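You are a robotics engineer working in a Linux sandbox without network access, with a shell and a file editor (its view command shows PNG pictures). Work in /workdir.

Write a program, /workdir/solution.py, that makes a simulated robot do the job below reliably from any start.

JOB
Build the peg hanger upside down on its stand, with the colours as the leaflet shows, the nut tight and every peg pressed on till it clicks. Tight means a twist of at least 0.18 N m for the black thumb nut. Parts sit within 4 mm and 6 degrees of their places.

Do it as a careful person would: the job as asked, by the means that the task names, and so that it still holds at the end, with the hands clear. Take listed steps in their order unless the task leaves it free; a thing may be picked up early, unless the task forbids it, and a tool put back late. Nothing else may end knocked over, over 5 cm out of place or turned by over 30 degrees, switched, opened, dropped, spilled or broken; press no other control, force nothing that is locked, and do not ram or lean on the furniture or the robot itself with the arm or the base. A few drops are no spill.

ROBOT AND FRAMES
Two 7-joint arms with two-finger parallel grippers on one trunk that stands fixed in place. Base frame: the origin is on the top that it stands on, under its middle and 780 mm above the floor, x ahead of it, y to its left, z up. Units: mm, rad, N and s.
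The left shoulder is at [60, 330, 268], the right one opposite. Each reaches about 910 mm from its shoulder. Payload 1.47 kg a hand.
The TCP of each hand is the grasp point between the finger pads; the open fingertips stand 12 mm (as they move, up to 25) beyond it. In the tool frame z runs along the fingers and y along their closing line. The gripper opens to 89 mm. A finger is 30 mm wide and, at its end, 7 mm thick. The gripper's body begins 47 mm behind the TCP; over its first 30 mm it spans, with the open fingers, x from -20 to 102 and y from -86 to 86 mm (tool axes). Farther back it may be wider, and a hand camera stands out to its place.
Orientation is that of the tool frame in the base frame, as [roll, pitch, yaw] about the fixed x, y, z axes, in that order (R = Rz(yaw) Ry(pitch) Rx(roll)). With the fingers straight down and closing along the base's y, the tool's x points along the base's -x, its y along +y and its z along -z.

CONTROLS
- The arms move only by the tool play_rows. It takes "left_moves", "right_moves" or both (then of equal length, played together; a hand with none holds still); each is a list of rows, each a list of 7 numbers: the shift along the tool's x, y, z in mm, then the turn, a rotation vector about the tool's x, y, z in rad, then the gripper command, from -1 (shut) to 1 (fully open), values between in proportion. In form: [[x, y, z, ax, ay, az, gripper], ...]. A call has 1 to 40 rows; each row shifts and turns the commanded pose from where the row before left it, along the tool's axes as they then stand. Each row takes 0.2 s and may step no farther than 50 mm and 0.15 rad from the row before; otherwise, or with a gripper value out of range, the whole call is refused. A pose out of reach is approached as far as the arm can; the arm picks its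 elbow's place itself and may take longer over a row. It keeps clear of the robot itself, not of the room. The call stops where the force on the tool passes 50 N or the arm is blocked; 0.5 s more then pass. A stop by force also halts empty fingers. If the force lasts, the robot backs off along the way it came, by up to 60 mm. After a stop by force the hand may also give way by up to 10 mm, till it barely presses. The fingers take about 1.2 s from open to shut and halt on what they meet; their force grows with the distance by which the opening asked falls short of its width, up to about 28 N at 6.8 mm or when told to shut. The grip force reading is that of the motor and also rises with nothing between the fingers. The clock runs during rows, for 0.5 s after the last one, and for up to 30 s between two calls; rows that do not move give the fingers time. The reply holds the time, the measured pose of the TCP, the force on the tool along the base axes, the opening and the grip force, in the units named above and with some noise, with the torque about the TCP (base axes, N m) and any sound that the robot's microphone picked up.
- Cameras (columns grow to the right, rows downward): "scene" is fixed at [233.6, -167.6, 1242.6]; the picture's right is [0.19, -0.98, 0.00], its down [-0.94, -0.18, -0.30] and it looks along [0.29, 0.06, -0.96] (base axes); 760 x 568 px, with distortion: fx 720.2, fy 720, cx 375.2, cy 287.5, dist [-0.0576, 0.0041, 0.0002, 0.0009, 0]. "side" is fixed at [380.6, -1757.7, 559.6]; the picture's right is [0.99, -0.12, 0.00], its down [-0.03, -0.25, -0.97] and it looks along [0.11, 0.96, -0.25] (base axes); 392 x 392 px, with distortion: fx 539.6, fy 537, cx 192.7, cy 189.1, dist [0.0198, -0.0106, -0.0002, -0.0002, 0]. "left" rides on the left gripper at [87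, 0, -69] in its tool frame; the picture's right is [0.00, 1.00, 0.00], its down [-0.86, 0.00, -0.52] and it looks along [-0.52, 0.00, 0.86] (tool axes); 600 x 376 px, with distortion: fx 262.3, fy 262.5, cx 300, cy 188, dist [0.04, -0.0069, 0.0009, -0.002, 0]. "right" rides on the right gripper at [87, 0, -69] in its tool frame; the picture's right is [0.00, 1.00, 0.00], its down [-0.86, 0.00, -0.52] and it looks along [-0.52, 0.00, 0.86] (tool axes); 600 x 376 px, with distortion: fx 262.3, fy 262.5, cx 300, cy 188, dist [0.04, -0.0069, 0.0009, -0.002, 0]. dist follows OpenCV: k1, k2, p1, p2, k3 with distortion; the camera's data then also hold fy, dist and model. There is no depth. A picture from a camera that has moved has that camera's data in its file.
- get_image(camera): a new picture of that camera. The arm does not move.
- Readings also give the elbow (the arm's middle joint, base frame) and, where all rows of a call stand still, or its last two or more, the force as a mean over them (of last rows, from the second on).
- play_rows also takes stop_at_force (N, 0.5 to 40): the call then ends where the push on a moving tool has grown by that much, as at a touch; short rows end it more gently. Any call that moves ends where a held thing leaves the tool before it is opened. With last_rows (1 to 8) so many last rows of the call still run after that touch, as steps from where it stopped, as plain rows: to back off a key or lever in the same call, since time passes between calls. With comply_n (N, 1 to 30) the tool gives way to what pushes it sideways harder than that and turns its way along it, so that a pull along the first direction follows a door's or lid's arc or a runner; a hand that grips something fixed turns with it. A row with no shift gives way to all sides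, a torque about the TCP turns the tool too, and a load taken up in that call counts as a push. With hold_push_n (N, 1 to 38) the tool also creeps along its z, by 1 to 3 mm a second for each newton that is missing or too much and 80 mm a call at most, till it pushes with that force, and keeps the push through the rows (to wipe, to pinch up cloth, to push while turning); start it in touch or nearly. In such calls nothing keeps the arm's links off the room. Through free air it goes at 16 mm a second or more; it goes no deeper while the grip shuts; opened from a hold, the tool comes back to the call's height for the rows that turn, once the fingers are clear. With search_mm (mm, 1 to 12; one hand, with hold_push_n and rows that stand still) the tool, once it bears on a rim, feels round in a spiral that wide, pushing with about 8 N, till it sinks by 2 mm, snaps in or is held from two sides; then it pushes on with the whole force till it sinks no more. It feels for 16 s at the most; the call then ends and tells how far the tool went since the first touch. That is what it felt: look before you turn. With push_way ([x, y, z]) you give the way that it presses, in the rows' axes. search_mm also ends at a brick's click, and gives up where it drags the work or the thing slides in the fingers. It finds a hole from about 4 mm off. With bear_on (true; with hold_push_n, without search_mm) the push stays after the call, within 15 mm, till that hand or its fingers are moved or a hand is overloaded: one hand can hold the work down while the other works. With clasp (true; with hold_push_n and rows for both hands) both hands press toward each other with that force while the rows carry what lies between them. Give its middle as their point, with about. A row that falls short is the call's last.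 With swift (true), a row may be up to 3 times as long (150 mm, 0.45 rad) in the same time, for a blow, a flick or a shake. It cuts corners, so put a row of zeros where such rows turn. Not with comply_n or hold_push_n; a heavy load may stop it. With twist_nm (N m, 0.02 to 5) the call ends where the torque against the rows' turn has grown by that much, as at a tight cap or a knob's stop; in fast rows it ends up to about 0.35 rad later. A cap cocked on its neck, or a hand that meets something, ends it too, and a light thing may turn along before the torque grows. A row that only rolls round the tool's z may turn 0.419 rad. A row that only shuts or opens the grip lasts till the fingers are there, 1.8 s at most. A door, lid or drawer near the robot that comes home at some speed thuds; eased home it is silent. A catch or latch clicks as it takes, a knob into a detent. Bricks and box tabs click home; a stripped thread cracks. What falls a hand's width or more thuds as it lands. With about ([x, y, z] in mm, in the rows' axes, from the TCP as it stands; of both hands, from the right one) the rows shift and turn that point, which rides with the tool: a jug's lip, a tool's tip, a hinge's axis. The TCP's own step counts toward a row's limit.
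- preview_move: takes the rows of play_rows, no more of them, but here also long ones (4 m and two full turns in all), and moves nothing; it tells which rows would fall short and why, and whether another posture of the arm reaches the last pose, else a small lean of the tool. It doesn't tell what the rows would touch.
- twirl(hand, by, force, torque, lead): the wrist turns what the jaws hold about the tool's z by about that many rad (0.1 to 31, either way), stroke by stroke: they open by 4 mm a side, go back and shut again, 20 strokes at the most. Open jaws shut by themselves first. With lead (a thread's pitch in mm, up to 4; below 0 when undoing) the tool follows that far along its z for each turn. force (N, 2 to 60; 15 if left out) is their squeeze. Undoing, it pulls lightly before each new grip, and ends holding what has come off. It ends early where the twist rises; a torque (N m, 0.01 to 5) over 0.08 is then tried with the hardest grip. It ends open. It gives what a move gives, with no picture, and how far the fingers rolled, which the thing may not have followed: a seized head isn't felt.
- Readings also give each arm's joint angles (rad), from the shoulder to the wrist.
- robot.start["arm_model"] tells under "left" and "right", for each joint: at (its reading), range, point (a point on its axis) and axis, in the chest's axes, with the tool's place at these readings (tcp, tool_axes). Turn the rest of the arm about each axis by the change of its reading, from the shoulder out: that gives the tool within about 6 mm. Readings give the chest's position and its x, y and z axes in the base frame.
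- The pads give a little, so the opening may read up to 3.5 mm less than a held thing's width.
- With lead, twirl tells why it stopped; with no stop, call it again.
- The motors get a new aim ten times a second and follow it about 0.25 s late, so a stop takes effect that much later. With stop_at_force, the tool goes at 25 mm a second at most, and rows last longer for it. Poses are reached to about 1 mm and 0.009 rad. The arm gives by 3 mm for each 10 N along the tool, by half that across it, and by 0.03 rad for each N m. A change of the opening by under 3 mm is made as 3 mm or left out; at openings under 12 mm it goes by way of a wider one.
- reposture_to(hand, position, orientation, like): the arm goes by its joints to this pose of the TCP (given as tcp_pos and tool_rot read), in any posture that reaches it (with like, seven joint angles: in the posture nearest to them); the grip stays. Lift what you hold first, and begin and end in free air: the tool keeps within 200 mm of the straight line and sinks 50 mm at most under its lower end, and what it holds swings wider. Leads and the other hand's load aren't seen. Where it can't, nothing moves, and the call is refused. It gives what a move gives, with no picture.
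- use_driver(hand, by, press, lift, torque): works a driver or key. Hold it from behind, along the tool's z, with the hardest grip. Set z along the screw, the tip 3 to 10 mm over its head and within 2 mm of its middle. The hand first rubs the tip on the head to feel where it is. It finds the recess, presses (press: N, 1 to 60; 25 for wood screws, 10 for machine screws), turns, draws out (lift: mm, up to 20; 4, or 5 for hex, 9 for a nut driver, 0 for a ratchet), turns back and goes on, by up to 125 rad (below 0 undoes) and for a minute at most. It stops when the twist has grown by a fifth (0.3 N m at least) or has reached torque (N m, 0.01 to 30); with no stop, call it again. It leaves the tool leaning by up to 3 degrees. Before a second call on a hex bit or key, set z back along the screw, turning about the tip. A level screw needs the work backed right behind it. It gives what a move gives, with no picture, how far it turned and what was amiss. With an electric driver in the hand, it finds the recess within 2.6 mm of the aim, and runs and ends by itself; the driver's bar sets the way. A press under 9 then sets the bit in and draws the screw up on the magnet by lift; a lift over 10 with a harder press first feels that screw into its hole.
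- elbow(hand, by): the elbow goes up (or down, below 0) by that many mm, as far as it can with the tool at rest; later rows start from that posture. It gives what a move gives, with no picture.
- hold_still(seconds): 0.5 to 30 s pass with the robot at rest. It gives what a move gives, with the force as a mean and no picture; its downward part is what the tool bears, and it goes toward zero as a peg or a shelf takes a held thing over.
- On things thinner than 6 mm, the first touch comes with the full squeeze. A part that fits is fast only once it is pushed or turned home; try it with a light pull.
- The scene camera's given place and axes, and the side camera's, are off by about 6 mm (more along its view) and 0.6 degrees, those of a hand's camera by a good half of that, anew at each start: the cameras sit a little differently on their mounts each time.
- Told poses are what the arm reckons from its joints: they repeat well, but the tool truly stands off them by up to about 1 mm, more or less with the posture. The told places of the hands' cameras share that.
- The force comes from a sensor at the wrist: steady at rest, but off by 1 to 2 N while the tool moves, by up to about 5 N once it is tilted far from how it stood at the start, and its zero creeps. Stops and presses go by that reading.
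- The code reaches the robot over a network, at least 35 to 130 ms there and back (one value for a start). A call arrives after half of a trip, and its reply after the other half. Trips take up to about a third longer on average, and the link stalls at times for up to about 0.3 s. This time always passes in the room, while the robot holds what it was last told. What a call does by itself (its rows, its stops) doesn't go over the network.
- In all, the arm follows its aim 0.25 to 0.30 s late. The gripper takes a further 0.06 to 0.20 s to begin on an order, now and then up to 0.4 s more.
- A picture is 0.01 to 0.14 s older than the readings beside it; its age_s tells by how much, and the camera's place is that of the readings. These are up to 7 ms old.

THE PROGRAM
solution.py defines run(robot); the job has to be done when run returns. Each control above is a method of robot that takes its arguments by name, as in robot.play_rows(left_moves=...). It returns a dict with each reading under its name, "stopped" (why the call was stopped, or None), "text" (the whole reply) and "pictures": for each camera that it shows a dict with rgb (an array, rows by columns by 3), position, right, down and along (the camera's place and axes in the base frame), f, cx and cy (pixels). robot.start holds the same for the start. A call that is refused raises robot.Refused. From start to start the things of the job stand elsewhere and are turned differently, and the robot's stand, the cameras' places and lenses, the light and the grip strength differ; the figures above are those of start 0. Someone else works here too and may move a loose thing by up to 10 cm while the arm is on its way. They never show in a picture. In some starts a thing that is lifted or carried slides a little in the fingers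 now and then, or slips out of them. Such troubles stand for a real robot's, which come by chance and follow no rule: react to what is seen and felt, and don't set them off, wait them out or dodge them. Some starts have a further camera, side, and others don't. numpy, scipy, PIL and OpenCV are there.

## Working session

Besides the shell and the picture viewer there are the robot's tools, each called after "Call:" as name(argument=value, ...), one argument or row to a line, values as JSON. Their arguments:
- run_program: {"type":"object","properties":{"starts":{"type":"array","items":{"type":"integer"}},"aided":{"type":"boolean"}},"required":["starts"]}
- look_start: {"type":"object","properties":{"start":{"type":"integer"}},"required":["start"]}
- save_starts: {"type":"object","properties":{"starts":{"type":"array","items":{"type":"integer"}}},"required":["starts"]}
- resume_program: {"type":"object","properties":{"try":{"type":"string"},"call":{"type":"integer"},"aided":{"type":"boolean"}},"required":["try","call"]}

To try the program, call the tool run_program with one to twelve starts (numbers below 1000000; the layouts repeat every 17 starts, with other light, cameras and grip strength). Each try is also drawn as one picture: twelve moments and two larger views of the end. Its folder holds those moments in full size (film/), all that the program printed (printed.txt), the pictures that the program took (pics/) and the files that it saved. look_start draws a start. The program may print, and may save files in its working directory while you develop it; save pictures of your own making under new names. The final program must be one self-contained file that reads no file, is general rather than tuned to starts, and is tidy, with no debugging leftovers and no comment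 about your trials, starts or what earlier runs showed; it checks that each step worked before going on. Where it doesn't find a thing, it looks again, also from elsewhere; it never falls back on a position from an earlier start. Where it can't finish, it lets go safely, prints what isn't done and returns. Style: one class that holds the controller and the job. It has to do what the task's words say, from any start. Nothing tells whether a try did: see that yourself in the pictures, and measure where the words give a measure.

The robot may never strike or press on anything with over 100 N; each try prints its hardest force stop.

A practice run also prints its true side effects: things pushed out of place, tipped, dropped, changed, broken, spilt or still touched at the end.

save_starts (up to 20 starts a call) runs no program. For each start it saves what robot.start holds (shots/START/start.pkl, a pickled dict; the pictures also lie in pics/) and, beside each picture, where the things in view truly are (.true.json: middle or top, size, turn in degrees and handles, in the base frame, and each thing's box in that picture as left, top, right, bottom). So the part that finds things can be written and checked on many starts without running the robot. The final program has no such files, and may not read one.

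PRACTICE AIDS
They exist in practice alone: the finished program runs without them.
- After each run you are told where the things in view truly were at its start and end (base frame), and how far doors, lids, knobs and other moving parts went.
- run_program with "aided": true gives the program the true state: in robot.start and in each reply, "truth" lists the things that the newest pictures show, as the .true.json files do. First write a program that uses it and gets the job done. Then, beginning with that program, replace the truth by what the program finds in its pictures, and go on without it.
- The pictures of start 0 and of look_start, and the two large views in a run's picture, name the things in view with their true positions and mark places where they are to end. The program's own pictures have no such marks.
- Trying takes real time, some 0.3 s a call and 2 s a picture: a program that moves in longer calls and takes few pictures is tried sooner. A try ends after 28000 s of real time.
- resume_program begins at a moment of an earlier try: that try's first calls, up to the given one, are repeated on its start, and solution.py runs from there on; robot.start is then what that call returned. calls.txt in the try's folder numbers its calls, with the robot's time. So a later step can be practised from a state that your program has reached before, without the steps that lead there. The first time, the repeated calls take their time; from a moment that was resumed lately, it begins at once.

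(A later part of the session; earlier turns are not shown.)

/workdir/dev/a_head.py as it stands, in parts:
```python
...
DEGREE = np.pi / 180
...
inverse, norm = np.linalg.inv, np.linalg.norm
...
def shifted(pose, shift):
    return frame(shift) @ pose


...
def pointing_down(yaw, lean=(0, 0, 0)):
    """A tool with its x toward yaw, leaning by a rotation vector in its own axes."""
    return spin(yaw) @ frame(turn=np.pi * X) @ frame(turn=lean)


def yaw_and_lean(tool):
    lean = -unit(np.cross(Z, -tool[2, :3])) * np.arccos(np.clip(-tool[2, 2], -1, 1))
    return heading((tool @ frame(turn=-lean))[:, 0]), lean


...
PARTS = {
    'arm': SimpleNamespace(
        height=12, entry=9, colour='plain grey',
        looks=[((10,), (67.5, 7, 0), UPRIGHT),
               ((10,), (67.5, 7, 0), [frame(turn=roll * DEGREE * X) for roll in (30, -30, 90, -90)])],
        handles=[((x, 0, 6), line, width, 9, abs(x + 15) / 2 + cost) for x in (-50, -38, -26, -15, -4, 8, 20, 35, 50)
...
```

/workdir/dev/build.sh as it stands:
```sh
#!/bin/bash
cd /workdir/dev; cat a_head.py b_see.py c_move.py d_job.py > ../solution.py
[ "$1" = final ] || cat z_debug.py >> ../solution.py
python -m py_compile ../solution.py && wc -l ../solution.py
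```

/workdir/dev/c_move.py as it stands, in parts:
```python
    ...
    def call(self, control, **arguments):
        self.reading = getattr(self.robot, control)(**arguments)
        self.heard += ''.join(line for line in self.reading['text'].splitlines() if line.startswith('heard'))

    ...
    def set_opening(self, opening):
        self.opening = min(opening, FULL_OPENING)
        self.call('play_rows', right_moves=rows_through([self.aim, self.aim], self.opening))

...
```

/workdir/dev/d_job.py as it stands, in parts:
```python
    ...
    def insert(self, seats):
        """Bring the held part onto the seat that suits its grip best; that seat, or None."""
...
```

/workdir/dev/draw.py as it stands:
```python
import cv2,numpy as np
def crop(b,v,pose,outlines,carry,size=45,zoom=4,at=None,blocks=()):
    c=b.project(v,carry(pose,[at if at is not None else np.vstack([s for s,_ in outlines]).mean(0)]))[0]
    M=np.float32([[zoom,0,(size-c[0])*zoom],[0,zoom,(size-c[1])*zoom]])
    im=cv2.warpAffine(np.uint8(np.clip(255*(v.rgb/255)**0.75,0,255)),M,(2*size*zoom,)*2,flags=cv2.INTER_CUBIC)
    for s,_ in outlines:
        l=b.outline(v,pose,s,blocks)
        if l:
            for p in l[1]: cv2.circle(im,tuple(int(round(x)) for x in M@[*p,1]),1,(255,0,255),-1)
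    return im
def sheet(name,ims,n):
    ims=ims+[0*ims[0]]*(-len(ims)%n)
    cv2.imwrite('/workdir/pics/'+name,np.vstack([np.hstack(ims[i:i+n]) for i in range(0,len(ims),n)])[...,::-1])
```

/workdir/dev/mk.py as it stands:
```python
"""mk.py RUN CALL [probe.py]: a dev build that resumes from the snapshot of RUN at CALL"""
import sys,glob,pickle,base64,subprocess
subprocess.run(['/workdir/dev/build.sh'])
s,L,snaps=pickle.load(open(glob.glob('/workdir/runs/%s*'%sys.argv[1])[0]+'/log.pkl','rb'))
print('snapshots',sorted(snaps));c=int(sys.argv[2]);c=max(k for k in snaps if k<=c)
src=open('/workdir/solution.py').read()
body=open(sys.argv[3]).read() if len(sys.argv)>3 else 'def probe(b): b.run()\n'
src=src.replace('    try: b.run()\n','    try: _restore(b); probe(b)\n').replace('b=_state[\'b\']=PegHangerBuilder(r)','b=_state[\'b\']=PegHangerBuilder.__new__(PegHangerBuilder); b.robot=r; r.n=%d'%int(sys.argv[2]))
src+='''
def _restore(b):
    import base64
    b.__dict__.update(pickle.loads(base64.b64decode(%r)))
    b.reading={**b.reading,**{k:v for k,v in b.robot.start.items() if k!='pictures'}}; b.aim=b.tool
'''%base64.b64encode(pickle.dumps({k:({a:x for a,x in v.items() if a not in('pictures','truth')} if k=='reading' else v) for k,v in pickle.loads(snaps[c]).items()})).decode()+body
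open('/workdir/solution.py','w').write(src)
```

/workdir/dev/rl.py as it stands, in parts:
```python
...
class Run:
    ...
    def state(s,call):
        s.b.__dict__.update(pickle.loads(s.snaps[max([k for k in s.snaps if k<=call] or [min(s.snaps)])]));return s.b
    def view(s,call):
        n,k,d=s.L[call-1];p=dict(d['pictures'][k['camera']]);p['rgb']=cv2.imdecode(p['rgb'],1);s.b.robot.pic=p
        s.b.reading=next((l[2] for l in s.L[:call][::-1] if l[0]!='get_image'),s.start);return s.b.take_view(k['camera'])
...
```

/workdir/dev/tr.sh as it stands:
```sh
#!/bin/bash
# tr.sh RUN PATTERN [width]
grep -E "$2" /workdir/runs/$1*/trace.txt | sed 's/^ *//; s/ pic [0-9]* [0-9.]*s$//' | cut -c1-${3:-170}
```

Call:
run_program(
  starts=[8,0],
  aided=true,
)

```text
start 8: the program ran to its end; ended at 975 s after 456 calls; force stops 0; side effects: none; picture: runs/017_start8/film.png
truly, at the start (base frame, mm): grey hanger arm middle [242.0, -230.0, 19.0], turned -146.0 degrees; grey hanger arm middle [331.0, -377.0, 19.0], turned 123.0 degrees; grey hanger arm middle [411.0, -144.0, 19.0], turned -26.0 degrees; grey hanger arm middle [362.0, -255.0, 19.0], turned 45.0 degrees; green clamp disc middle [433.0, -328.0, 13.0], turned -90.0 degrees; black thumb nut middle [490.0, -210.0, 16.0], turned -79.0 degrees; yellow swivel peg middle [689.0, 32.0, 39.0], turned 45.0 degrees; yellow swivel peg middle [732.0, 74.0, 39.0], turned 45.0 degrees; yellow swivel peg middle [774.0, 117.0, 39.0], turned 45.0 degrees; yellow swivel peg middle [640.0, 82.0, 39.0], turned 45.0 degrees; blue swivel peg middle [682.0, 124.0, 39.0], turned 45.0 degrees; blue swivel peg middle [725.0, 166.0, 39.0], turned 44.0 degrees; blue swivel peg middle [590.0, 132.0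, 39.0], turned 45.0 degrees; blue swivel peg middle [633.0, 174.0, 39.0], turned 45.0 degrees; red swivel peg middle [676.0, 216.0, 39.0], turned 45.0 degrees; spray nozzle middle [404.0, 641.0, 199.0], turned to 90.0 degrees (shut 0.0, open 90.0)
truly, at the end (base frame, mm): grey hanger arm middle [488.0, -118.0, 99.0], turned -92.0 degrees; grey hanger arm middle [493.0, 42.0, 99.0], turned 89.0 degrees; grey hanger arm middle [570.0, -41.0, 99.0], turned -2.0 degrees; grey hanger arm middle [411.0, -36.0, 99.0], turned 179.0 degrees; green clamp disc middle [490.0, -38.0, 105.0], turned 107.0 degrees; black thumb nut middle [491.0, -37.0, 115.0], turned -59.0 degrees; yellow swivel peg middle [689.0, 32.0, 39.0], turned 45.0 degrees; yellow swivel peg middle [731.0, 74.0, 39.0], turned 45.0 degrees; yellow swivel peg middle [774.0, 117.0, 39.0], turned 45.0 degrees; yellow swivel peg middle [640.0, 82.0, 39.0], turned 45.0 degrees; blue swivel peg middle [682.0, 124.0, 39.0], turned 45.0 degrees; blue swivel peg middle [725.0, 166.0, 39.0], turned 44.0 degrees; blue swivel peg middle [590.0, 132.0, 39.0], turned 45.0 degrees; blue swivel peg middle [633.0, 174.0, 39.0], turned 45.0 degrees; red swivel peg middle [676.0, 216.0, 39.0], turned 45.0 degrees; spray nozzle middle [404.0, 641.0, 199.0], turned to 90.0 degrees (shut 0.0, open 90.0)
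truly, parts that move: spray nozzle turns from 0 (shut) to 90 (open) degrees: 90 at the start, 90 to 90 on the way, 90 at the end
Not done, because the nut does not come tight. Not mounted: 1 x red, 4 x yellow, 4 x blue. The nut is not tight.
calls 449 pics 66 time 974.8 cpu 21

start 0: the program ran to its end; ended at 855 s after 362 calls; force stops 0; side effects: none; picture: runs/017_start0/film.png
truly, at the start (base frame, mm): grey hanger arm middle [337.0, -100.0, 19.0], turned 40.0 degrees; grey hanger arm middle [316.0, -219.0, 19.0], turned 25.0 degrees; grey hanger arm middle [331.0, -277.0, 19.0], turned 45.0 degrees; grey hanger arm middle [519.0, -176.0, 19.0], turned 55.0 degrees; green clamp disc middle [450.0, -135.0, 13.0], turned -34.0 degrees; black thumb nut middle [319.0, -397.0, 13.0], turned -112.0 degrees; yellow swivel peg middle [689.0, 32.0, 39.0], turned 45.0 degrees; yellow swivel peg middle [732.0, 74.0, 39.0], turned 44.0 degrees; yellow swivel peg middle [774.0, 117.0, 39.0], turned 44.0 degrees; yellow swivel peg middle [640.0, 82.0, 39.0], turned 45.0 degrees; blue swivel peg middle [682.0, 124.0, 39.0], turned 45.0 degrees; blue swivel peg middle [725.0, 166.0, 39.0], turned 44.0 degrees; blue swivel peg middle [590.0, 132.0, 39.0], turned 45.0 degrees; blue swivel peg middle [633.0, 174.0, 39.0], turned 45.0 degrees; red swivel peg middle [676.0, 216.0, 39.0], turned 45.0 degrees; spray nozzle middle [404.0, 641.0, 199.0], turned to 90.0 degrees (shut 0.0, open 90.0)
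truly, at the end (base frame, mm): grey hanger arm middle [570.0, -40.0, 99.0], turned -2.0 degrees; grey hanger arm middle [487.0, -117.0, 99.0], turned -93.0 degrees; grey hanger arm middle [411.0, -34.0, 99.0], turned 178.0 degrees; grey hanger arm middle [495.0, 43.0, 99.0], turned 87.0 degrees; green clamp disc middle [491.0, -37.0, 105.0], turned 9.0 degrees; black thumb nut middle [491.0, -37.0, 115.0], turned -86.0 degrees; yellow swivel peg middle [689.0, 32.0, 39.0], turned 45.0 degrees; yellow swivel peg middle [732.0, 74.0, 39.0], turned 44.0 degrees; yellow swivel peg middle [774.0, 117.0, 39.0], turned 44.0 degrees; yellow swivel peg middle [640.0, 82.0, 39.0], turned 45.0 degrees; blue swivel peg middle [682.0, 124.0, 39.0], turned 45.0 degrees; blue swivel peg middle [725.0, 166.0, 39.0], turned 44.0 degrees; blue swivel peg middle [590.0, 132.0, 39.0], turned 45.0 degrees; blue swivel peg middle [633.0, 174.0, 39.0], turned 45.0 degrees; red swivel peg middle [676.0, 216.0, 39.0], turned 45.0 degrees; spray nozzle middle [404.0, 641.0, 199.0], turned to 90.0 degrees (shut 0.0, open 90.0)
truly, parts that move: spray nozzle turns from 0 (shut) to 90 (open) degrees: 90 at the start, 90 to 90 on the way, 90 at the end
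Not done, because the nut does not come tight. Not mounted: 1 x red, 4 x yellow, 4 x blue. The nut is not tight.
calls 343 pics 58 time 855.3 cpu 33
```

```bash
cd /workdir/dev; awk '/> tighten/,/< tighten/' ../runs/017_start8/trace.txt | sed 's/^ *//' | grep -E 'twirl|bears|twist|measure_built|tighten' | cut -c1-330 | head -30
```

```text
> tighten call 361
= measure_built nutP(489.8 -38.0 117.2 y89.4 t0.0)s0.98 -> True fit(P(489.8 -38.0 117.2 y89.4 t0.0) 0.98 n44)TRUE [490.0, -38.0, 123.0] y-33.0 t0 d[ 0.2 -0.  -0.7] pic 57 0.0s
#367 twirl t657 [490.0, -38.2, 144.2] F [-0.4, 0.3, -0.3] w 39.1 j7 0.47 fingers rolled: 13.003 | strokes: 6
= measure_built nutP(490.0 -38.1 114.5 y89.4 t0.0)s0.98 -> True fit(P(490.0 -38.1 114.5 y89.4 t0.0) 0.98 n44)TRUE [490.0, -38.0, 120.0] y-58.0 t0 d[ 0.   0.1 -1. ] pic 58 0.0s
#375 twirl t720 [490.3, -37.9, 142.1] F [-0.6, 0.3, -0.3] w 41.9 j7 0.48 fingers rolled: 13.003 | strokes: 6
= measure_built nutP(490.0 -38.1 112.0 y89.4 t0.0)s0.98 -> True fit(P(490.0 -38.1 112.0 y89.4 t0.0) 0.98 n44)TRUE [490.0, -38.0, 118.0] y-82.0 t0 d[-0.   0.1 -0.5] pic 59 0.0s
#383 twirl t781 [490.1, -37.9, 139.2] F [-0.4, 0.6, -0.5] w 40.0 j7 1.82 fingers rolled: 11.467 | strokes: 6 | stopped: the twist at the wrist rose to the torque asked for
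= bears_twist -> False [-0.06, -0.09, 0.04] pic 59 0.0s
= measure_built nutP(490.2 -37.7 109.7 y89.4 t0.0)s0.98 -> True fit(P(490.2 -37.7 109.7 y89.4 t0.0) 1.00 n25)TRUE [490.0, -38.0, 115.0] y-48.0 t0 d[-0.2 -0.3 -1.2] pic 60 0.0s
#393 twirl t812 [490.6, -37.5, 138.6] F [0.1, 0.4, -0.2] w 41.9 j7 0.33 fingers rolled: 0.017 | strokes: 2 | stopped: the twist at the wrist rose to the torque asked for
= bears_twist -> False [-0.08, -0.05, 0.04] pic 60 0.0s
= measure_built nutP(490.3 -37.7 109.7 y89.4 t0.0)s0.98 -> True fit(P(490.3 -37.7 109.7 y89.4 t0.0) 1.00 n25)TRUE [490.0, -38.0, 115.0] y-53.0 t0 d[-0.3 -0.3 -1.2] pic 61 0.0s
#403 twirl t842 [490.7, -37.7, 138.9] F [-0.8, 0.4, -0.2] w 41.9 j7 0.45 fingers rolled: 0.314 | strokes: 2 | stopped: the twist at the wrist rose to the torque asked for
= bears_twist -> False [-0.03, -0.05, 0.03] pic 61 0.0s
= measure_built nutP(490.5 -37.7 109.7 y89.4 t0.0)s0.98 -> True fit(P(490.5 -37.7 109.7 y89.4 t0.0) 0.96 n23)TRUE [490.0, -38.0, 115.0] y-59.0 t0 d[-0.5 -0.3 -1.2] pic 62 0.0s
#413 twirl t872 [490.9, -37.6, 138.7] F [-0.7, 0.2, -0.1] w 41.5 j7 0.15 fingers rolled: 0.035 | strokes: 2 | stopped: the twist at the wrist rose to the torque asked for
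= bears_twist -> False [-0.06, -0.06, 0.04] pic 62 0.0s
= measure_built nutP(490.6 -37.6 109.7 y89.4 t0.0)s0.98 -> True fit(P(490.6 -37.6 109.7 y89.4 t0.0) 1.00 n24)TRUE [490.0, -37.0, 115.0] y-59.0 t0 d[-0.6  0.6 -1.2] pic 63 0.0s
#423 twirl t900 [491.3, -37.5, 138.8] F [-0.8, 0.2, 0.3] w 41.5 j7 0.16 fingers rolled: 0.017 | strokes: 2 | stopped: the twist at the wrist rose to the torque asked for
= bears_twist -> False [-0.08, -0.1, 0.03] pic 63 0.0s
= measure_built nutP(490.7 -37.3 109.7 y89.4 t0.0)s0.98 -> True fit(P(490.7 -37.3 109.7 y89.4 t0.0) 1.00 n24)TRUE [490.0, -37.0, 115.0] y-59.0 t0 d[-0.7  0.3 -1.2] pic 64 0.0s
#433 twirl t929 [490.5, -37.6, 138.4] F [-0.4, 0.6, -0.1] w 41.5 j7 0.17 fingers rolled: 0.017 | strokes: 2 | stopped: the twist at the wrist rose to the torque asked for
= bears_twist -> False [-0.07, -0.06, 0.03] pic 64 0.0s
= measure_built nutP(490.9 -37.4 109.7 y89.4 t0.0)s0.98 -> True fit(P(490.9 -37.4 109.7 y89.4 t0.0) 0.96 n24)TRUE [491.0, -37.0, 115.0] y-59.0 t0 d[ 0.1  0.4 -1.2] pic 65 0.0s
#443 twirl t958 [491.4, -37.0, 138.2] F [-0.5, 0.0, 0.2] w 41.5 j7 0.19 fingers rolled: 0.017 | strokes: 2 | stopped: the twist at the wrist rose to the torque asked for
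= bears_twist -> False [-0.06, -0.05, 0.1] pic 65 0.0s
```

```bash
cd /workdir/dev; cat > /tmp/v.py <<'E'
import sys; sys.path.insert(0,'/workdir/dev')
from rl import *
R=Run('017_start8')
for c in [383,384,385,386,393,394,395,403,404,405,413,414,415,443,444,445]:
    n,k,d=R.L[c-1]
    print(c,n,{a:(b if a!='right_moves' else (len(b),b[0])) for a,b in k.items()},'t%.1f'%d['time'],'yaw %.1f'%np.degrees(d['right_tool_rot'][2]),d['right_wrist_torque'],d['right_grip_width'],d['right_grasp_force'],d['stopped'],[t['yaw'] for t in d.get('truth',[]) if 'nut' in t['name']])
print(R.L[384][2]['text'])
E
python /tmp/v.py; grep -c . ../runs/017_start8/calls.txt; grep -n twirl ../runs/017_start8/calls.txt | cut -c1-100 | head -4;  ./tr.sh 017_start8 '^ *[<>] (mount|put_aside|clear|hunt|pick)|lower|sits' 140
```

```text
383 twirl {'hand': 'right', 'by': 13, 'lead': 1.25, 'torque': 0.26} t781.2 yaw -69.2 [-0.1, -0.04, -0.03] 40.0 0.0 the twist at the wrist rose to the torque asked for [-46.0]
384 play_rows {'right_moves': (1, [0.0, 0.0, 0.0, -0.0, -0.0, 0.0, -1.0])} t782.6 yaw -69.2 [-0.11, -0.05, -0.03] 26.0 28.0 None [-46.0]
385 play_rows {'right_moves': (40, [0, 0, 0, 0, 0, 0.004, -1]), 'twist_nm': 0.22} t785.4 yaw -70.6 [-0.06, -0.09, 0.04] 26.0 28.1 stopped in row 10 (right hand): the torque grew by the amount asked; the commanded pose is now the measured one [-48.0]
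386 play_rows {'right_moves': (1, [0.0, -0.0, 0.0, -0.0, -0.0, -0.0, -0.05618])} t786.6 yaw -70.6 [-0.06, -0.1, -0.03] 41.9 0.1 None [-48.0]
393 twirl {'hand': 'right', 'by': 13, 'lead': 1.25, 'torque': 0.26} t811.9 yaw 17.6 [-0.08, 0.03, -0.05] 41.9 0.1 the twist at the wrist rose to the torque asked for [-50.0]
394 play_rows {'right_moves': (1, [0.0, 0.0, 0.0, 0.0, 0.0, 0.0, -1.0])} t813.0 yaw 17.6 [-0.06, 0.01, -0.05] 26.0 27.4 None [-50.0]
395 play_rows {'right_moves': (40, [0, 0, 0, 0, 0, 0.004, -1]), 'twist_nm': 0.22} t817.6 yaw 14.1 [-0.08, -0.05, 0.04] 26.0 27.3 stopped in row 20 (right hand): the torque grew by the amount asked; the commanded pose is now the measured one [-53.0]
403 twirl {'hand': 'right', 'by': 13, 'lead': 1.25, 'torque': 0.26} t841.7 yaw 10.5 [-0.07, -0.1, -0.04] 41.9 0.1 the twist at the wrist rose to the torque asked for [-55.0]
404 play_rows {'right_moves': (1, [0.0, -0.0, 0.0, -0.0, -0.0, -0.0, -1.0])} t843.0 yaw 10.5 [-0.05, -0.11, -0.03] 26.0 27.9 None [-55.0]
405 play_rows {'right_moves': (40, [0, 0, 0, 0, 0, 0.004, -1]), 'twist_nm': 0.22} t847.7 yaw 6.9 [-0.03, -0.05, 0.03] 26.0 28.3 stopped in row 20 (right hand): the torque grew by the amount asked; the commanded pose is now the measured one [-59.0]
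413 twirl {'hand': 'right', 'by': 13, 'lead': 1.25, 'torque': 0.26} t871.6 yaw 27.8 [-0.04, -0.09, -0.04] 41.5 0.1 the twist at the wrist rose to the torque asked for [-55.0]
414 play_rows {'right_moves': (1, [-0.0, 0.0, 0.0, -0.0, -0.0, 0.0, -1.0])} t873.0 yaw 27.8 [-0.06, -0.1, -0.04] 27.6 27.6 None [-55.0]
415 play_rows {'right_moves': (40, [0, 0, 0, 0, 0, 0.004, -1]), 'twist_nm': 0.22} t877.4 yaw 24.2 [-0.06, -0.06, 0.04] 27.6 27.8 stopped in row 19 (right hand): the torque grew by the amount asked; the commanded pose is now the measured one [-59.0]
443 twirl {'hand': 'right', 'by': 13, 'lead': 1.25, 'torque': 0.26} t957.8 yaw 25.8 [-0.04, -0.06, -0.04] 41.5 0.0 the twist at the wrist rose to the torque asked for [-56.0]
444 play_rows {'right_moves': (1, [0.0, -0.0, -0.0, -0.0, -0.0, -0.0, -1.0])} t959.2 yaw 25.8 [-0.04, -0.05, -0.05] 27.6 27.9 None [-56.0]
445 play_rows {'right_moves': (40, [0, 0, 0, 0, 0, 0.004, -1]), 'twist_nm': 0.22} t968.5 yaw 17.0 [-0.06, -0.05, 0.1] 27.3 27.5 None [-59.0]
time: 785.4
left_tcp_pos: [375.8, 576.6, 372.7]
left_tool_rot: [3.14, 0.0, 3.142]
left_ft_force: [-1.0, 1.0, -0.2]
left_wrist_torque: [-0.15, -0.16, -0.03]
left_grip_width: 88.7
left_grasp_force: 0.1
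left_joint angles: [-0.78, -0.255, 0.099, 1.89, 0.024, 1.504, 2.456]
left_elbow: [47.1, 310.0, 565.0]
right_tcp_pos: [490.1, -37.8, 139.2]
right_tool_rot: [3.138, -0.005, -1.232]
right_ft_force: [-0.8, 0.3, -0.2]
right_wrist_torque: [-0.06, -0.09, 0.04]
right_grip_width: 26.0
right_grasp_force: 28.1
right_joint angles: [0.557, 0.267, 0.044, 1.97, -0.019, 0.909, 1.843]
right_elbow: [166.8, -261.0, 537.1]
right joints allow a turn about the tool's z of: [1.222, -5.585]
chest position: [-0.0, -0.2, 267.9]
chest axes: [[1.0, 0.0, 0.0], [0.0, 1.0, 0.0], [0.0, 0.0, 1.0]]
stopped in row 10 (right hand): the torque grew by the amount asked; the commanded pose is now the measured one
456
374:374 656.7 s twirl
382:382 720.5 s twirl
390:390 781.2 s twirl
400:400 811.9 s twirl
> clear_round_stand call 28
< clear_round_stand -> None 
> mount arm [seatP(493.5 41.8 89.4 y87.2 t0.0)] call 28
> pick armP(410.8 -144.2 8.8 y-25.7 t0.0)s1.01 [seatP(493.5 41.8 89.4 y87.2 t0.0)] call 28
< pick -> True 
= lower P(493.8 41.6 89.4 y87.2 t0.0) -> 4.15 
= lower P(493.0 41.6 89.4 y87.1 t0.0) -> 4.36 
= lower P(492.5 42.7 89.4 y87.5 t0.0) -> 4.20 
= lower P(491.5 40.5 89.4 y87.7 t0.0) -> 4.38 
= lower P(489.9 41.6 89.4 y88.2 t0.0) -> 4.45 
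= lower P(491.9 41.5 89.4 y88.2 t0.0) -> 4.40 
= lower P(491.1 43.5 89.4 y88.2 t0.0) -> 8.53 
= lower P(491.1 39.5 89.4 y88.2 t0.0) -> 4.26 
> put_aside call 101
= lower P(709.4 -31.8 8.9 y44.7 t0.0) -> 0.21 
< put_aside -> None 
> pick armP(331.0 -377.1 9.2 y123.3 t0.0)s1.01 [seatP(491.1 41.5 89.4 y88.2 t0.0)] call 111
< pick -> True 
= lower P(491.2 41.5 89.4 y88.2 t0.0) -> -0.79 
= sits armP(490.9 41.4 89.4 y88.0 t0.0)s1.01 -> True 
< mount -> None 
> mount arm [seatP(409.9 -37.1 89.4 y178.2 t0.0)] call 131
> pick armP(361.2 -255.8 9.0 y44.8 t0.0)s1.04 [seatP(409.9 -37.1 89.4 y178.2 t0.0)] call 131
< pick -> True 
= lower P(409.7 -37.1 89.4 y178.2 t0.0) -> 4.52 
= lower P(409.8 -37.1 89.4 y178.3 t0.0) -> 4.78 
= lower P(408.5 -37.1 89.4 y178.2 t0.0) -> 8.42 
= lower P(410.6 -37.0 89.4 y178.2 t0.0) -> 4.55 
= lower P(409.7 -38.3 89.4 y178.3 t0.0) -> 7.19 
= lower P(409.7 -36.3 89.4 y178.3 t0.0) -> 0.03 
= sits armP(409.0 -37.4 89.4 y178.5 t0.0)s1.04 -> True 
< mount -> None 
> mount arm [seatP(488.4 -118.4 89.4 y-91.7 t0.0)] call 191
> pick armP(241.7 -230.8 8.6 y-146.1 t0.0)s1.03 [seatP(488.4 -118.4 89.4 y-91.7 t0.0)] call 191
< pick -> True 
= lower P(487.9 -118.3 89.4 y-92.1 t0.0) -> 11.10 
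= lower P(487.4 -118.2 89.4 y-92.3 t0.0) -> 10.33 
= lower P(487.6 -119.2 89.4 y-92.2 t0.0) -> 10.10 
= lower P(488.0 -117.3 89.4 y-92.2 t0.0) -> 6.79 
= lower P(488.2 -118.8 89.4 y-92.8 t0.0) -> 10.53 
= lower P(486.3 -118.4 89.4 y-92.7 t0.0) -> 10.73 
= lower P(487.2 -120.4 89.4 y-92.7 t0.0) -> 10.53 
= lower P(487.2 -116.5 89.4 y-92.7 t0.0) -> 1.74 
= sits armP(488.0 -118.6 89.4 y-92.5 t0.0)s1.03 -> True 
< mount -> None 
> mount arm [seatP(570.1 -41.6 89.4 y-2.7 t0.0)] call 268
> pick armP(710.4 -31.6 9.1 y44.5 t0.2)s1.01 [seatP(570.1 -41.6 89.4 y-2.7 t0.0)] call 268
< pick -> True 
= lower P(570.1 -41.6 89.4 y-2.7 t0.0) -> 4.65 
= lower P(570.1 -41.6 89.4 y-2.7 t0.0) -> 4.68 
= lower P(571.1 -41.6 89.4 y-2.7 t0.0) -> 5.31 
= lower P(569.1 -41.5 89.4 y-2.7 t0.0) -> 7.42 
= lower P(570.1 -40.6 89.4 y-2.7 t0.0) -> 0.03 
= sits armP(569.0 -40.8 89.3 y-2.9 t0.0)s1.01 -> True 
< mount -> None 
> mount disc [24] call 321
> pick discP(433.0 -328.1 8.7 y44.7 t0.0)s1.02 [24] call 321
< pick -> True 
= lower P(488.8 -37.6 101.4 y-120.6 t0.0) -> 1.07 
= sits discP(489.6 -38.4 101.4 y-120.6 t0.0)s1.02 -> True 
< mount -> None 
> mount nut [24] call 341
> pick nutP(489.0 -210.3 9.0 y44.7 t0.0)s0.98 [24] call 341
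< pick -> True 
= lower P(489.5 -38.3 117.4 y89.4 t0.0) -> -1.54 
= sits nutP(489.4 -38.7 117.4 y89.4 t0.0)s0.98 -> True 
< mount -> None 
```

```bash
cd /workdir/dev; for r in 013 017_start8; do echo $r; ./tr.sh $r '^ *> pick arm|= plan|measure_grip|measure_hub|lower' 260 | sed -E 's/fit\(T\([^)]*\)/fit(/g; s/= measure_//' | awk '/> pick/{n=0} {if(n++<5 && /grip|hub|lower|plan/)print}' | head -24 | cut -c1-220; done;  ./tr.sh 017_start0 '^ *[<>] (mount|put_aside|clear|hunt|pick)|lower|sits' 120 | grep -v '^<'
```

```text
013
hub [11] -> True fit(P(490.4 -38.0 89.7 y89.7 t0.0) 0.87 n718) fit(P(490.5 -38.1 89.7 y89.7 t0.0) 0.84 n1279)
= plan armP(410.8 -144.2 9.3 y-25.6 t0.0)s1.01 -> grasp(c0 o28 T(-15.0 -0.0 27.2 y-180.0 p-0 r-0)) 
grip . -> True fit( 0.60 n79) fit( 0.59 n81) now P(490.7 41.9 170.0 y90.2 t0.3)TRUE [490.0, 42.0, 180.0] y90.0 t0 d[-0.7  0.1 -0. ]
hub [.] -> True fit(P(490.4 -38.1 89.7 y89.7 t0.0) 0.96 n106) fit(P(490.4 -38.1 89.7 y89.8 t0.0) 0.95 n193)
= lower P(490.8 41.9 89.7 y89.8 t0.0) -> -0.58 
= plan armP(361.1 -255.7 9.4 y44.8 t0.0)s1.05 -> grasp(c0 o28 T(-15.0 0.0 27.2 y-180.0 p-0 r-0)) 
grip . -> True fit( 0.63 n84) fit( 0.61 n84) now P(410.3 -37.7 168.8 y179.7 t0.1)TRUE [410.0, -38.0, 179.0] y180.0 t0 d[-0.3 -0.3  0.2]
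hub [.] -> True fit(P(490.0 -38.0 89.7 y89.8 t0.0) 0.96 n95) fit(P(490.1 -38.1 89.7 y90.3 t0.0) 0.91 n165)
= lower P(410.1 -38.5 89.7 y-179.7 t0.0) -> -0.64 
= plan armP(331.0 -377.1 9.4 y123.4 t0.0)s1.02 -> grasp(c0 o28 T(-15.0 -0.0 27.2 y180.0 p-0 r-0)) 
grip . -> True fit( 0.67 n88) fit( 0.69 n95) now P(490.6 -119.1 169.4 y-90.2 t0.1)TRUE [491.0, -119.0, 179.0] y-90.0 t0 d[ 0.5  0.1 -0.4]
hub [.] -> True fit(P(489.9 -38.2 89.7 y90.3 t0.0) 1.00 n89) fit(P(489.9 -38.2 89.7 y90.5 t0.0) 0.81 n131)
= lower P(490.6 -118.2 89.7 y-89.5 t0.0) -> -0.31 
= plan armP(241.7 -230.8 9.0 y-146.0 t0.0)s1.03 -> grasp(c18 o28 T(-10.2 -0.0 30.8 y-180.0 p-20 r-0)) 
grip . -> True fit( 0.70 n78) fit( 0.79 n92) now P(549.5 -38.6 164.7 y0.3 t0.1)TRUE [549.0, -38.0, 175.0] y0.0 t0 d[-0.5  0.6  0.3]
hub [.] -> True fit(P(489.6 -38.3 89.7 y90.5 t0.0) 0.94 n48) fit(P(489.6 -38.4 89.7 y90.7 t0.0) 0.86 n79)
= lower P(569.6 -37.4 89.7 y0.7 t0.0) -> -0.67 
017_start8
hub [11] -> True fit(P(490.4 -38.0 89.4 y89.7 t0.0) 0.87 n714) fit(P(490.5 -38.1 89.4 y89.8 t0.0) 0.85 n1290)
= plan armP(410.8 -144.2 8.8 y-25.7 t0.0)s1.01 -> grasp(c0 o28 T(-15.0 -0.0 27.2 y-180.0 p-0 r-0)) 
grip . -> True fit( 0.75 n100) fit( 0.75 n102) now P(493.2 42.3 169.1 y87.3 t0.4)TRUE [492.0, 43.0, 179.0] y87.0 t0 d[-1.1  0.7 -0.1]
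hub [.] -> True fit(P(490.8 -38.3 89.4 y89.8 t0.0) 0.96 n107) fit(P(490.8 -38.4 89.4 y89.7 t0.0) 0.94 n195)
= lower P(493.8 41.6 89.4 y87.2 t0.0) -> 4.15 
= plan armP(331.0 -377.1 9.2 y123.3 t0.0)s1.01 -> grasp(c0 o28 T(-15.0 -0.0 27.2 y-180.0 p0 r-0)) 
grip . -> True fit( 0.60 n80) fit( 0.67 n93) now P(490.5 41.0 167.6 y88.5 t0.3)TRUE [490.0, 41.0, 178.0] y88.0 t0 d[-0.6  0.   0.4]
hub [.] -> True fit(P(489.8 -38.4 89.4 y91.3 t0.0) 0.94 n104) fit(P(489.8 -38.4 89.4 y91.4 t0.0) 0.95 n196)
= lower P(491.2 41.5 89.4 y88.2 t0.0) -> -0.79 
= plan armP(361.2 -255.8 9.0 y44.8 t0.0)s1.04 -> grasp(c0 o28 T(-15.0 0.0 27.2 y180.0 p-0 r-0)) 
grip . -> True fit( 0.65 n89) fit( 0.64 n88) now P(409.4 -36.8 167.6 y178.0 t0.2)TRUE [409.0, -37.0, 178.0] y178.0 t0 d[-0.4 -0.2  0.4]
hub [.] -> True fit(P(489.7 -38.4 89.4 y91.4 t0.0) 0.97 n98) fit(P(489.7 -38.5 89.4 y91.3 t0.0) 0.93 n168)
= lower P(409.7 -37.1 89.4 y178.2 t0.0) -> 4.52 
= plan armP(241.7 -230.8 8.6 y-146.1 t0.0)s1.03 -> grasp(c18 o28 T(-10.2 -0.0 30.8 y-180.0 p-20 r0)) 
grip . -> True fit( 0.75 n85) fit( 0.87 n101) now P(488.1 -94.9 166.4 y-91.4 t0.7)TRUE [488.0, -98.0, 175.0] y-92.0 t1 d[-0.1 -3.  -1.4]
hub [.] -> True fit(P(489.6 -38.2 89.4 y91.5 t0.0) 0.91 n58) fit(P(489.7 -38.3 89.4 y91.0 t0.0) 0.84 n102)
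= lower P(487.9 -118.3 89.4 y-92.1 t0.0) -> 11.10 
= plan armP(710.4 -31.6 9.1 y44.5 t0.2)s1.01 -> grasp(c25 o28 T(-10.1 -0.0 30.8 y0.0 p20 r0)) 
grip . -> True fit( 0.69 n89) fit( 0.82 n104) now P(551.9 -41.6 164.1 y-2.5 t1.6)TRUE [552.0, -42.0, 175.0] y-3.0 t0 d[-0.2 -0.4  0.9]
hub [.] -> True fit(P(490.1 -38.6 89.4 y89.4 t0.0) 0.00 n0) fit(P(490.1 -38.6 89.4 y89.4 t0.0) 0.00 n0)
= lower P(570.1 -41.6 89.4 y-2.7 t0.0) -> 4.65 
> clear_round_stand call 28
> pick armP(518.2 -175.2 8.4 y55.2 t0.0)s1.02 call 28
> put_aside call 37
= lower P(458.6 -278.6 8.4 y-135.3 t0.0) -> -0.05 
> mount arm [seatP(492.9 42.7 88.9 y87.2 t0.0)] call 48
> pick armP(459.5 -279.4 8.3 y-135.3 t0.1)s1.02 [seatP(492.9 42.7 88.9 y87.2 t0.0)] call 48
= lower P(493.1 42.7 88.9 y87.2 t0.0) -> -0.72 
= sits armP(492.3 43.1 88.9 y86.9 t0.0)s1.02 -> True 
> mount arm [seatP(410.2 -34.2 88.9 y177.2 t0.0)] call 68
> pick armP(330.1 -276.5 8.4 y44.7 t0.0)s1.01 [seatP(410.2 -34.2 88.9 y177.2 t0.0)] call 68
= lower P(409.4 -34.1 88.9 y177.1 t0.0) -> 4.66 
= lower P(408.9 -33.9 88.9 y177.2 t0.0) -> 4.24 
= lower P(407.8 -33.7 88.9 y177.2 t0.0) -> 8.53 
= lower P(409.8 -33.7 88.9 y177.2 t0.0) -> 4.32 
= lower P(409.4 -34.8 88.9 y177.2 t0.0) -> -0.58 
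= sits armP(409.0 -35.0 88.9 y177.2 t0.0)s1.01 -> True 
> mount arm [seatP(486.3 -116.8 88.9 y-92.8 t0.0)] call 120
> pick armP(314.6 -218.5 8.2 y25.4 t0.0)s1.05 [seatP(486.3 -116.8 88.9 y-92.8 t0.0)] call 120
= lower P(486.0 -116.5 88.9 y-92.8 t0.0) -> 3.91 
= lower P(485.9 -116.5 88.9 y-92.8 t0.0) -> 4.38 
= lower P(486.0 -117.8 88.9 y-92.8 t0.0) -> -0.73 
= sits armP(485.2 -117.3 88.9 y-93.0 t0.0)s1.05 -> True 
> mount arm [seatP(569.0 -39.9 88.9 y-2.8 t0.0)] call 156
> pick armP(336.1 -99.9 8.6 y40.3 t0.0)s1.02 [seatP(569.0 -39.9 88.9 y-2.8 t0.0)] call 156
= lower P(569.0 -39.9 88.9 y-2.8 t0.0) -> 4.36 
= lower P(569.0 -39.9 88.9 y-2.8 t0.0) -> 4.16 
= lower P(570.0 -39.9 88.9 y-2.8 t0.0) -> -0.63 
= sits armP(569.2 -40.2 88.9 y-2.9 t0.0)s1.02 -> True 
> mount disc [24] call 192
> pick discP(449.4 -134.9 8.5 y44.7 t0.0)s1.01 [24] call 192
= lower P(488.6 -36.8 100.9 y89.4 t0.0) -> -0.81 
= sits discP(488.6 -36.1 100.9 y89.4 t0.0)s1.01 -> True 
> mount nut [24] call 212
> pick nutP(320.8 -391.8 8.4 y-79.9 t37.1)s0.69 [24] call 212
> pick nutP(320.9 -393.6 7.1 y-79.7 t37.5)s0.69 [24] call 215
> pick nutP(318.7 -393.4 5.3 y-80.6 t28.9)s0.69 [24] call 218
> pick nutP(316.1 -398.1 -0.6 y-83.7 t0.0)s0.69 [24] call 221
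> hunt nut T(326.9 -385.2 91.3 y51.5 p-20 r0) call 224
> pick nutP(322.4 -390.4 15.1 y47.4 t98.2)s0.93 [24] call 232
> pick nutP(320.5 -393.6 8.7 y-135.3 t38.4)s0.76 [24] call 235
= lower P(489.2 -36.8 116.9 y-75.7 t0.0) -> -0.42 
= sits nutP(489.8 -35.3 116.9 y-75.7 t0.0)s0.76 -> True 
```

```bash
cd /workdir/dev; grep -n -B3 'measure_grip' ../runs/017_start8/trace.txt | grep -oE '#[0-9]+|grip.*' | awk '/^#/{c=$0} /^grip/{print c, $0}' | sed -E 's/fit\(T\(([^ ]*) ([^ ]*) ([^ ]*) y([^ ]*) p([^ ]*) r[^)]*\)/fit(\1 \2 \3 y\4 p\5/g; s/ pic.*//; s/now P\([^)]*\)//; s/TRUE \[[^]]*\]//' | cut -c1-170 | tail -27
cat > /tmp/v.py <<'E'
import sys; sys.path.insert(0,'/workdir/dev')
from rl import *
R=Run('017_start8'); print(R.pics)
ims=[np.uint8(R.view(c).rgb) for c in (39,119,202,279) if c in R.pics]
E
python /tmp/v.py
```

```text
#70 grip . -> True fit(489.2 26.1 181.2 y-92.1 p-0 0.70 n93) fit(489.2 25.5 182.2 y-92.1 p0 0.71 n96)  y88.0 t0 d[-1.   1.1 -0.2]
#78 grip . -> True fit(488.0 27.3 180.2 y-91.5 p0 0.66 n87) fit(488.0 26.8 181.0 y-91.5 p0 0.65 n89)  y88.0 t0 d[-0.7  0.5 -0.3]
#86 grip . -> True fit(489.3 26.6 180.4 y-92.1 p-0 0.70 n93) fit(489.3 25.9 181.5 y-92.1 p0 0.71 n95)  y88.0 t0 d[-1.3  0.4  0.3]
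#94 grip . -> True fit(489.6 25.7 180.6 y-91.6 p0 0.66 n87) fit(489.6 25.2 181.4 y-91.6 p1 0.68 n90)  y88.0 t1 d[-0.5  0.1  0.4]
#102 grip . -> True fit(697.0 -42.8 86.7 y-134.9 p0 0.94 n125) fit(696.3 -43.5 88.1 y-134.9 p1 0.96 n131)  y45.0 t0 d[-0.8  0.4  0.3]
#121 grip . -> True fit(489.5 25.5 179.8 y-91.5 p-0 0.60 n80) fit(489.5 24.5 180.9 y-91.4 p-0 0.67 n93)  y88.0 t0 d[-0.6  0.   0.4]
#141 grip . -> True fit(423.6 -38.0 179.3 y-2.0 p-0 0.65 n89) fit(424.0 -38.0 180.0 y-2.0 p0 0.64 n88)  y178.0 t0 d[-0.4 -0.2  0.4]
#149 grip . -> True fit(423.1 -38.5 180.1 y-1.8 p0 0.64 n87) fit(423.6 -38.5 180.9 y-1.8 p1 0.67 n93)  y178.0 t0 d[-0.7 -0.7  0.2]
#157 grip . -> True fit(423.2 -38.9 179.4 y-1.8 p0 0.65 n88) fit(423.6 -38.9 180.1 y-1.8 p0 0.66 n91)  y178.0 t0 d[-0.9 -0.6 -0.3]
#165 grip . -> True fit(424.0 -39.1 180.2 y-1.7 p-0 0.67 n90) fit(424.7 -39.1 181.2 y-1.7 p0 0.69 n94)  y178.0 t1 d[-0.9 -0.6 -0.1]
#173 grip . -> True fit(423.3 -38.6 179.5 y-1.7 p0 0.65 n87) fit(423.8 -38.6 180.2 y-1.6 p1 0.64 n87)  y178.0 t0 d[-1.1  0.2 -0.4]
#181 grip . -> True fit(423.8 -39.9 179.4 y-1.4 p0 0.64 n86) fit(424.4 -39.9 180.3 y-1.4 p1 0.66 n90)  y179.0 t0 d[-0.7 -0.6 -0.3]
#202 grip . -> True fit(488.2 -94.1 181.9 y88.6 p-20 0.75 n85) fit(488.3 -91.3 183.6 y88.6 p-19 0.87 n101)  y-92.0 t1 d[-0.1 -3.  -1.4]
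#210 grip . -> True fit(488.7 -96.2 180.1 y88.1 p-21 0.82 n95) fit(488.7 -95.8 180.4 y88.1 p-20 0.83 n97)  y-92.0 t1 d[-0.5 -2.8 -1.8]
#218 grip . -> True fit(488.4 -96.3 180.1 y87.7 p-21 0.84 n97) fit(488.4 -95.8 180.3 y87.7 p-21 0.83 n96)  y-92.0 t1 d[-0.2 -2.8 -1.7]
#226 grip . -> True fit(488.6 -95.8 179.9 y88.3 p-21 0.83 n96) fit(488.6 -95.3 180.1 y88.3 p-21 0.84 n97)  y-92.0 t1 d[ 0.1 -2.2 -1.5]
#234 grip . -> True fit(489.2 -97.1 180.5 y87.8 p-21 0.87 n100) fit(489.2 -96.6 180.7 y87.8 p-21 0.87 n100)  y-92.0 t1 d[ 0.2 -3.  -1.7]
#242 grip . -> True fit(488.4 -96.9 179.5 y87.3 p-21 0.88 n101) fit(488.4 -96.5 179.6 y87.3 p-21 0.90 n104)  y-93.0 t1 d[ 0.2 -2.9 -0.8]
#250 grip . -> True fit(489.2 -95.7 179.9 y87.4 p-21 0.89 n102) fit(489.2 -95.3 180.1 y87.4 p-21 0.90 n103)  y-93.0 t1 d[ 0.4 -2.1 -1.6]
#258 grip . -> True fit(488.5 -95.4 179.9 y87.5 p-21 0.85 n98) fit(488.6 -95.1 180.0 y87.5 p-21 0.85 n98)  y-93.0 t1 d[-0.2 -2.4 -1. ]
#278 grip . -> True fit(545.2 -41.8 181.2 y-2.3 p19 0.69 n89) fit(546.3 -41.9 180.6 y-2.4 p18 0.82 n104)  y-3.0 t0 d[-0.2 -0.4  0.9]
#287 grip . -> True fit(540.1 -41.3 182.1 y-2.8 p21 0.83 n104) fit(540.1 -41.3 182.2 y-2.8 p21 0.83 n104)  y-3.0 t1 d[-0.5 -0.3  1.1]
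#295 grip . -> True fit(539.9 -40.8 182.0 y-2.7 p21 0.82 n103) fit(539.9 -40.8 182.0 y-2.7 p21 0.81 n103)  y-3.0 t1 d[-0.4  0.3  1.2]
#303 grip . -> True fit(540.8 -40.8 181.7 y-2.7 p21 0.83 n105) fit(540.9 -40.9 181.6 y-2.7 p21 0.83 n104)  y-3.0 t1 d[-1.  -0.7  0.7]
#311 grip . -> True fit(540.1 -41.9 181.8 y-2.7 p21 0.84 n106) fit(540.2 -41.9 181.7 y-2.7 p21 0.84 n106)  y-3.0 t1 d[-0.6  0.2  0.5]
#331 grip . -> True fit(486.0 -35.5 213.4 y-45.5 p10 0.84 n87) fit(486.1 -35.5 213.6 y-45.5 p10 0.83 n86)  y106.0 t0 d[-0.7 -0.2  0.3]
#351 grip . -> True fit(501.5 -51.3 213.8 y134.7 p29 0.51 n29) fit(501.4 -51.2 213.7 y134.7 p29 0.57 n32)  y-34.0 t0 d[0.2 0.4 0.1]
[1, 3, 5, 7, 9, 11, 13, 16, 19, 22, 25, 28, 31, 39, 47, 55, 63, 71, 79, 87, 95, 103, 114, 122, 131, 134, 142, 150, 158, 166, 174, 182, 191, 194, 203, 211, 219, 227, 235, 243, 251, 259, 268, 271, 279, 288, 296, 304, 312, 321, 324, 332, 341, 344, 352, 361, 363, 371, 379, 389, 399, 409, 419, 429, 439, 449]
```

```bash
cd /workdir/dev; cat > /tmp/v.py <<'E'
import sys; sys.path.insert(0,'/workdir/dev')
from rl import *
R=Run('017_start8')
ims=[]
for c,g in ((203,(-10.2,30.8,-20)),(142,(-15,27.2,0))):
    b=R.state(c); v=R.view(c)
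    tool=shifted(pointing_down(np.pi,g[2]*DEGREE*Y),(g[0],0,g[1]))
    pose=v.tool@inverse(tool)
    im=crop(b,v,pose,PARTS['arm'].fine,carry,size=110,zoom=3,at=(-35,0,12)); ims.append(im)
sheet('c4_b.png',ims,2)
E
python /tmp/v.py
```

```text
(no output)
```

View /workdir/pics/c4_b.png

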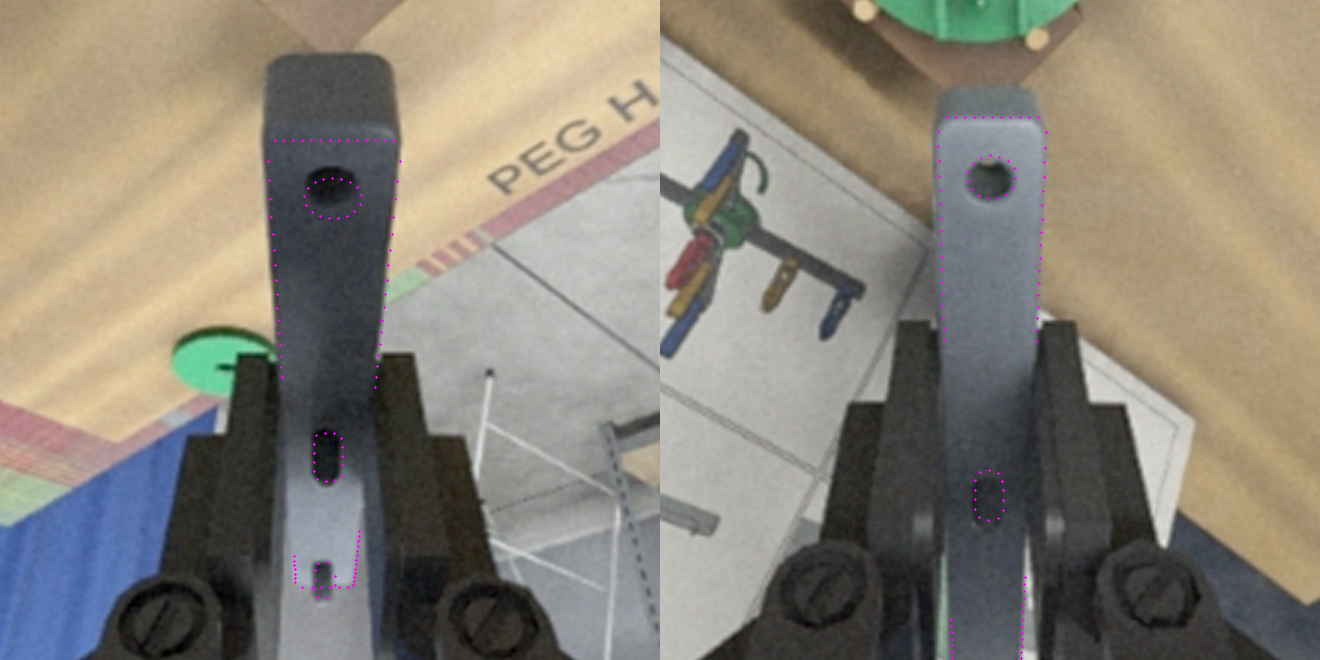

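```bash
cd /workdir/dev; cat > p_nut.py <<'E'
def probe(b):
    b.opening=0;b.set_opening(0);z=b.reading['right_wrist_torque'][2];print(z,b.width)
    for sign,n in ((1,45),(-1,35)):
        o=[]
        for i in range(n):
            b.call('play_rows',right_moves=[[0,0,0,0,0,sign*0.009,-1]]+[[0,0,0,0,0,0,-1]]*2)
            tz=b.reading['right_wrist_torque'][2]-z
            o.append('%.1f:%.2f:%d'%(yaw_and_lean(b.tool)[0]/DEGREE,tz,[t['yaw'] for t in b.robot.truth if 'nut' in t['name']][0]))
            if tz*sign>0.5: break
        print(' '.join(o),b.width,b.heard)
E
python mk.py 017_start8 383 p_nut.py
```

```text
1273 ../solution.py
snapshots [28, 131, 191, 268, 321, 341, 361]
```

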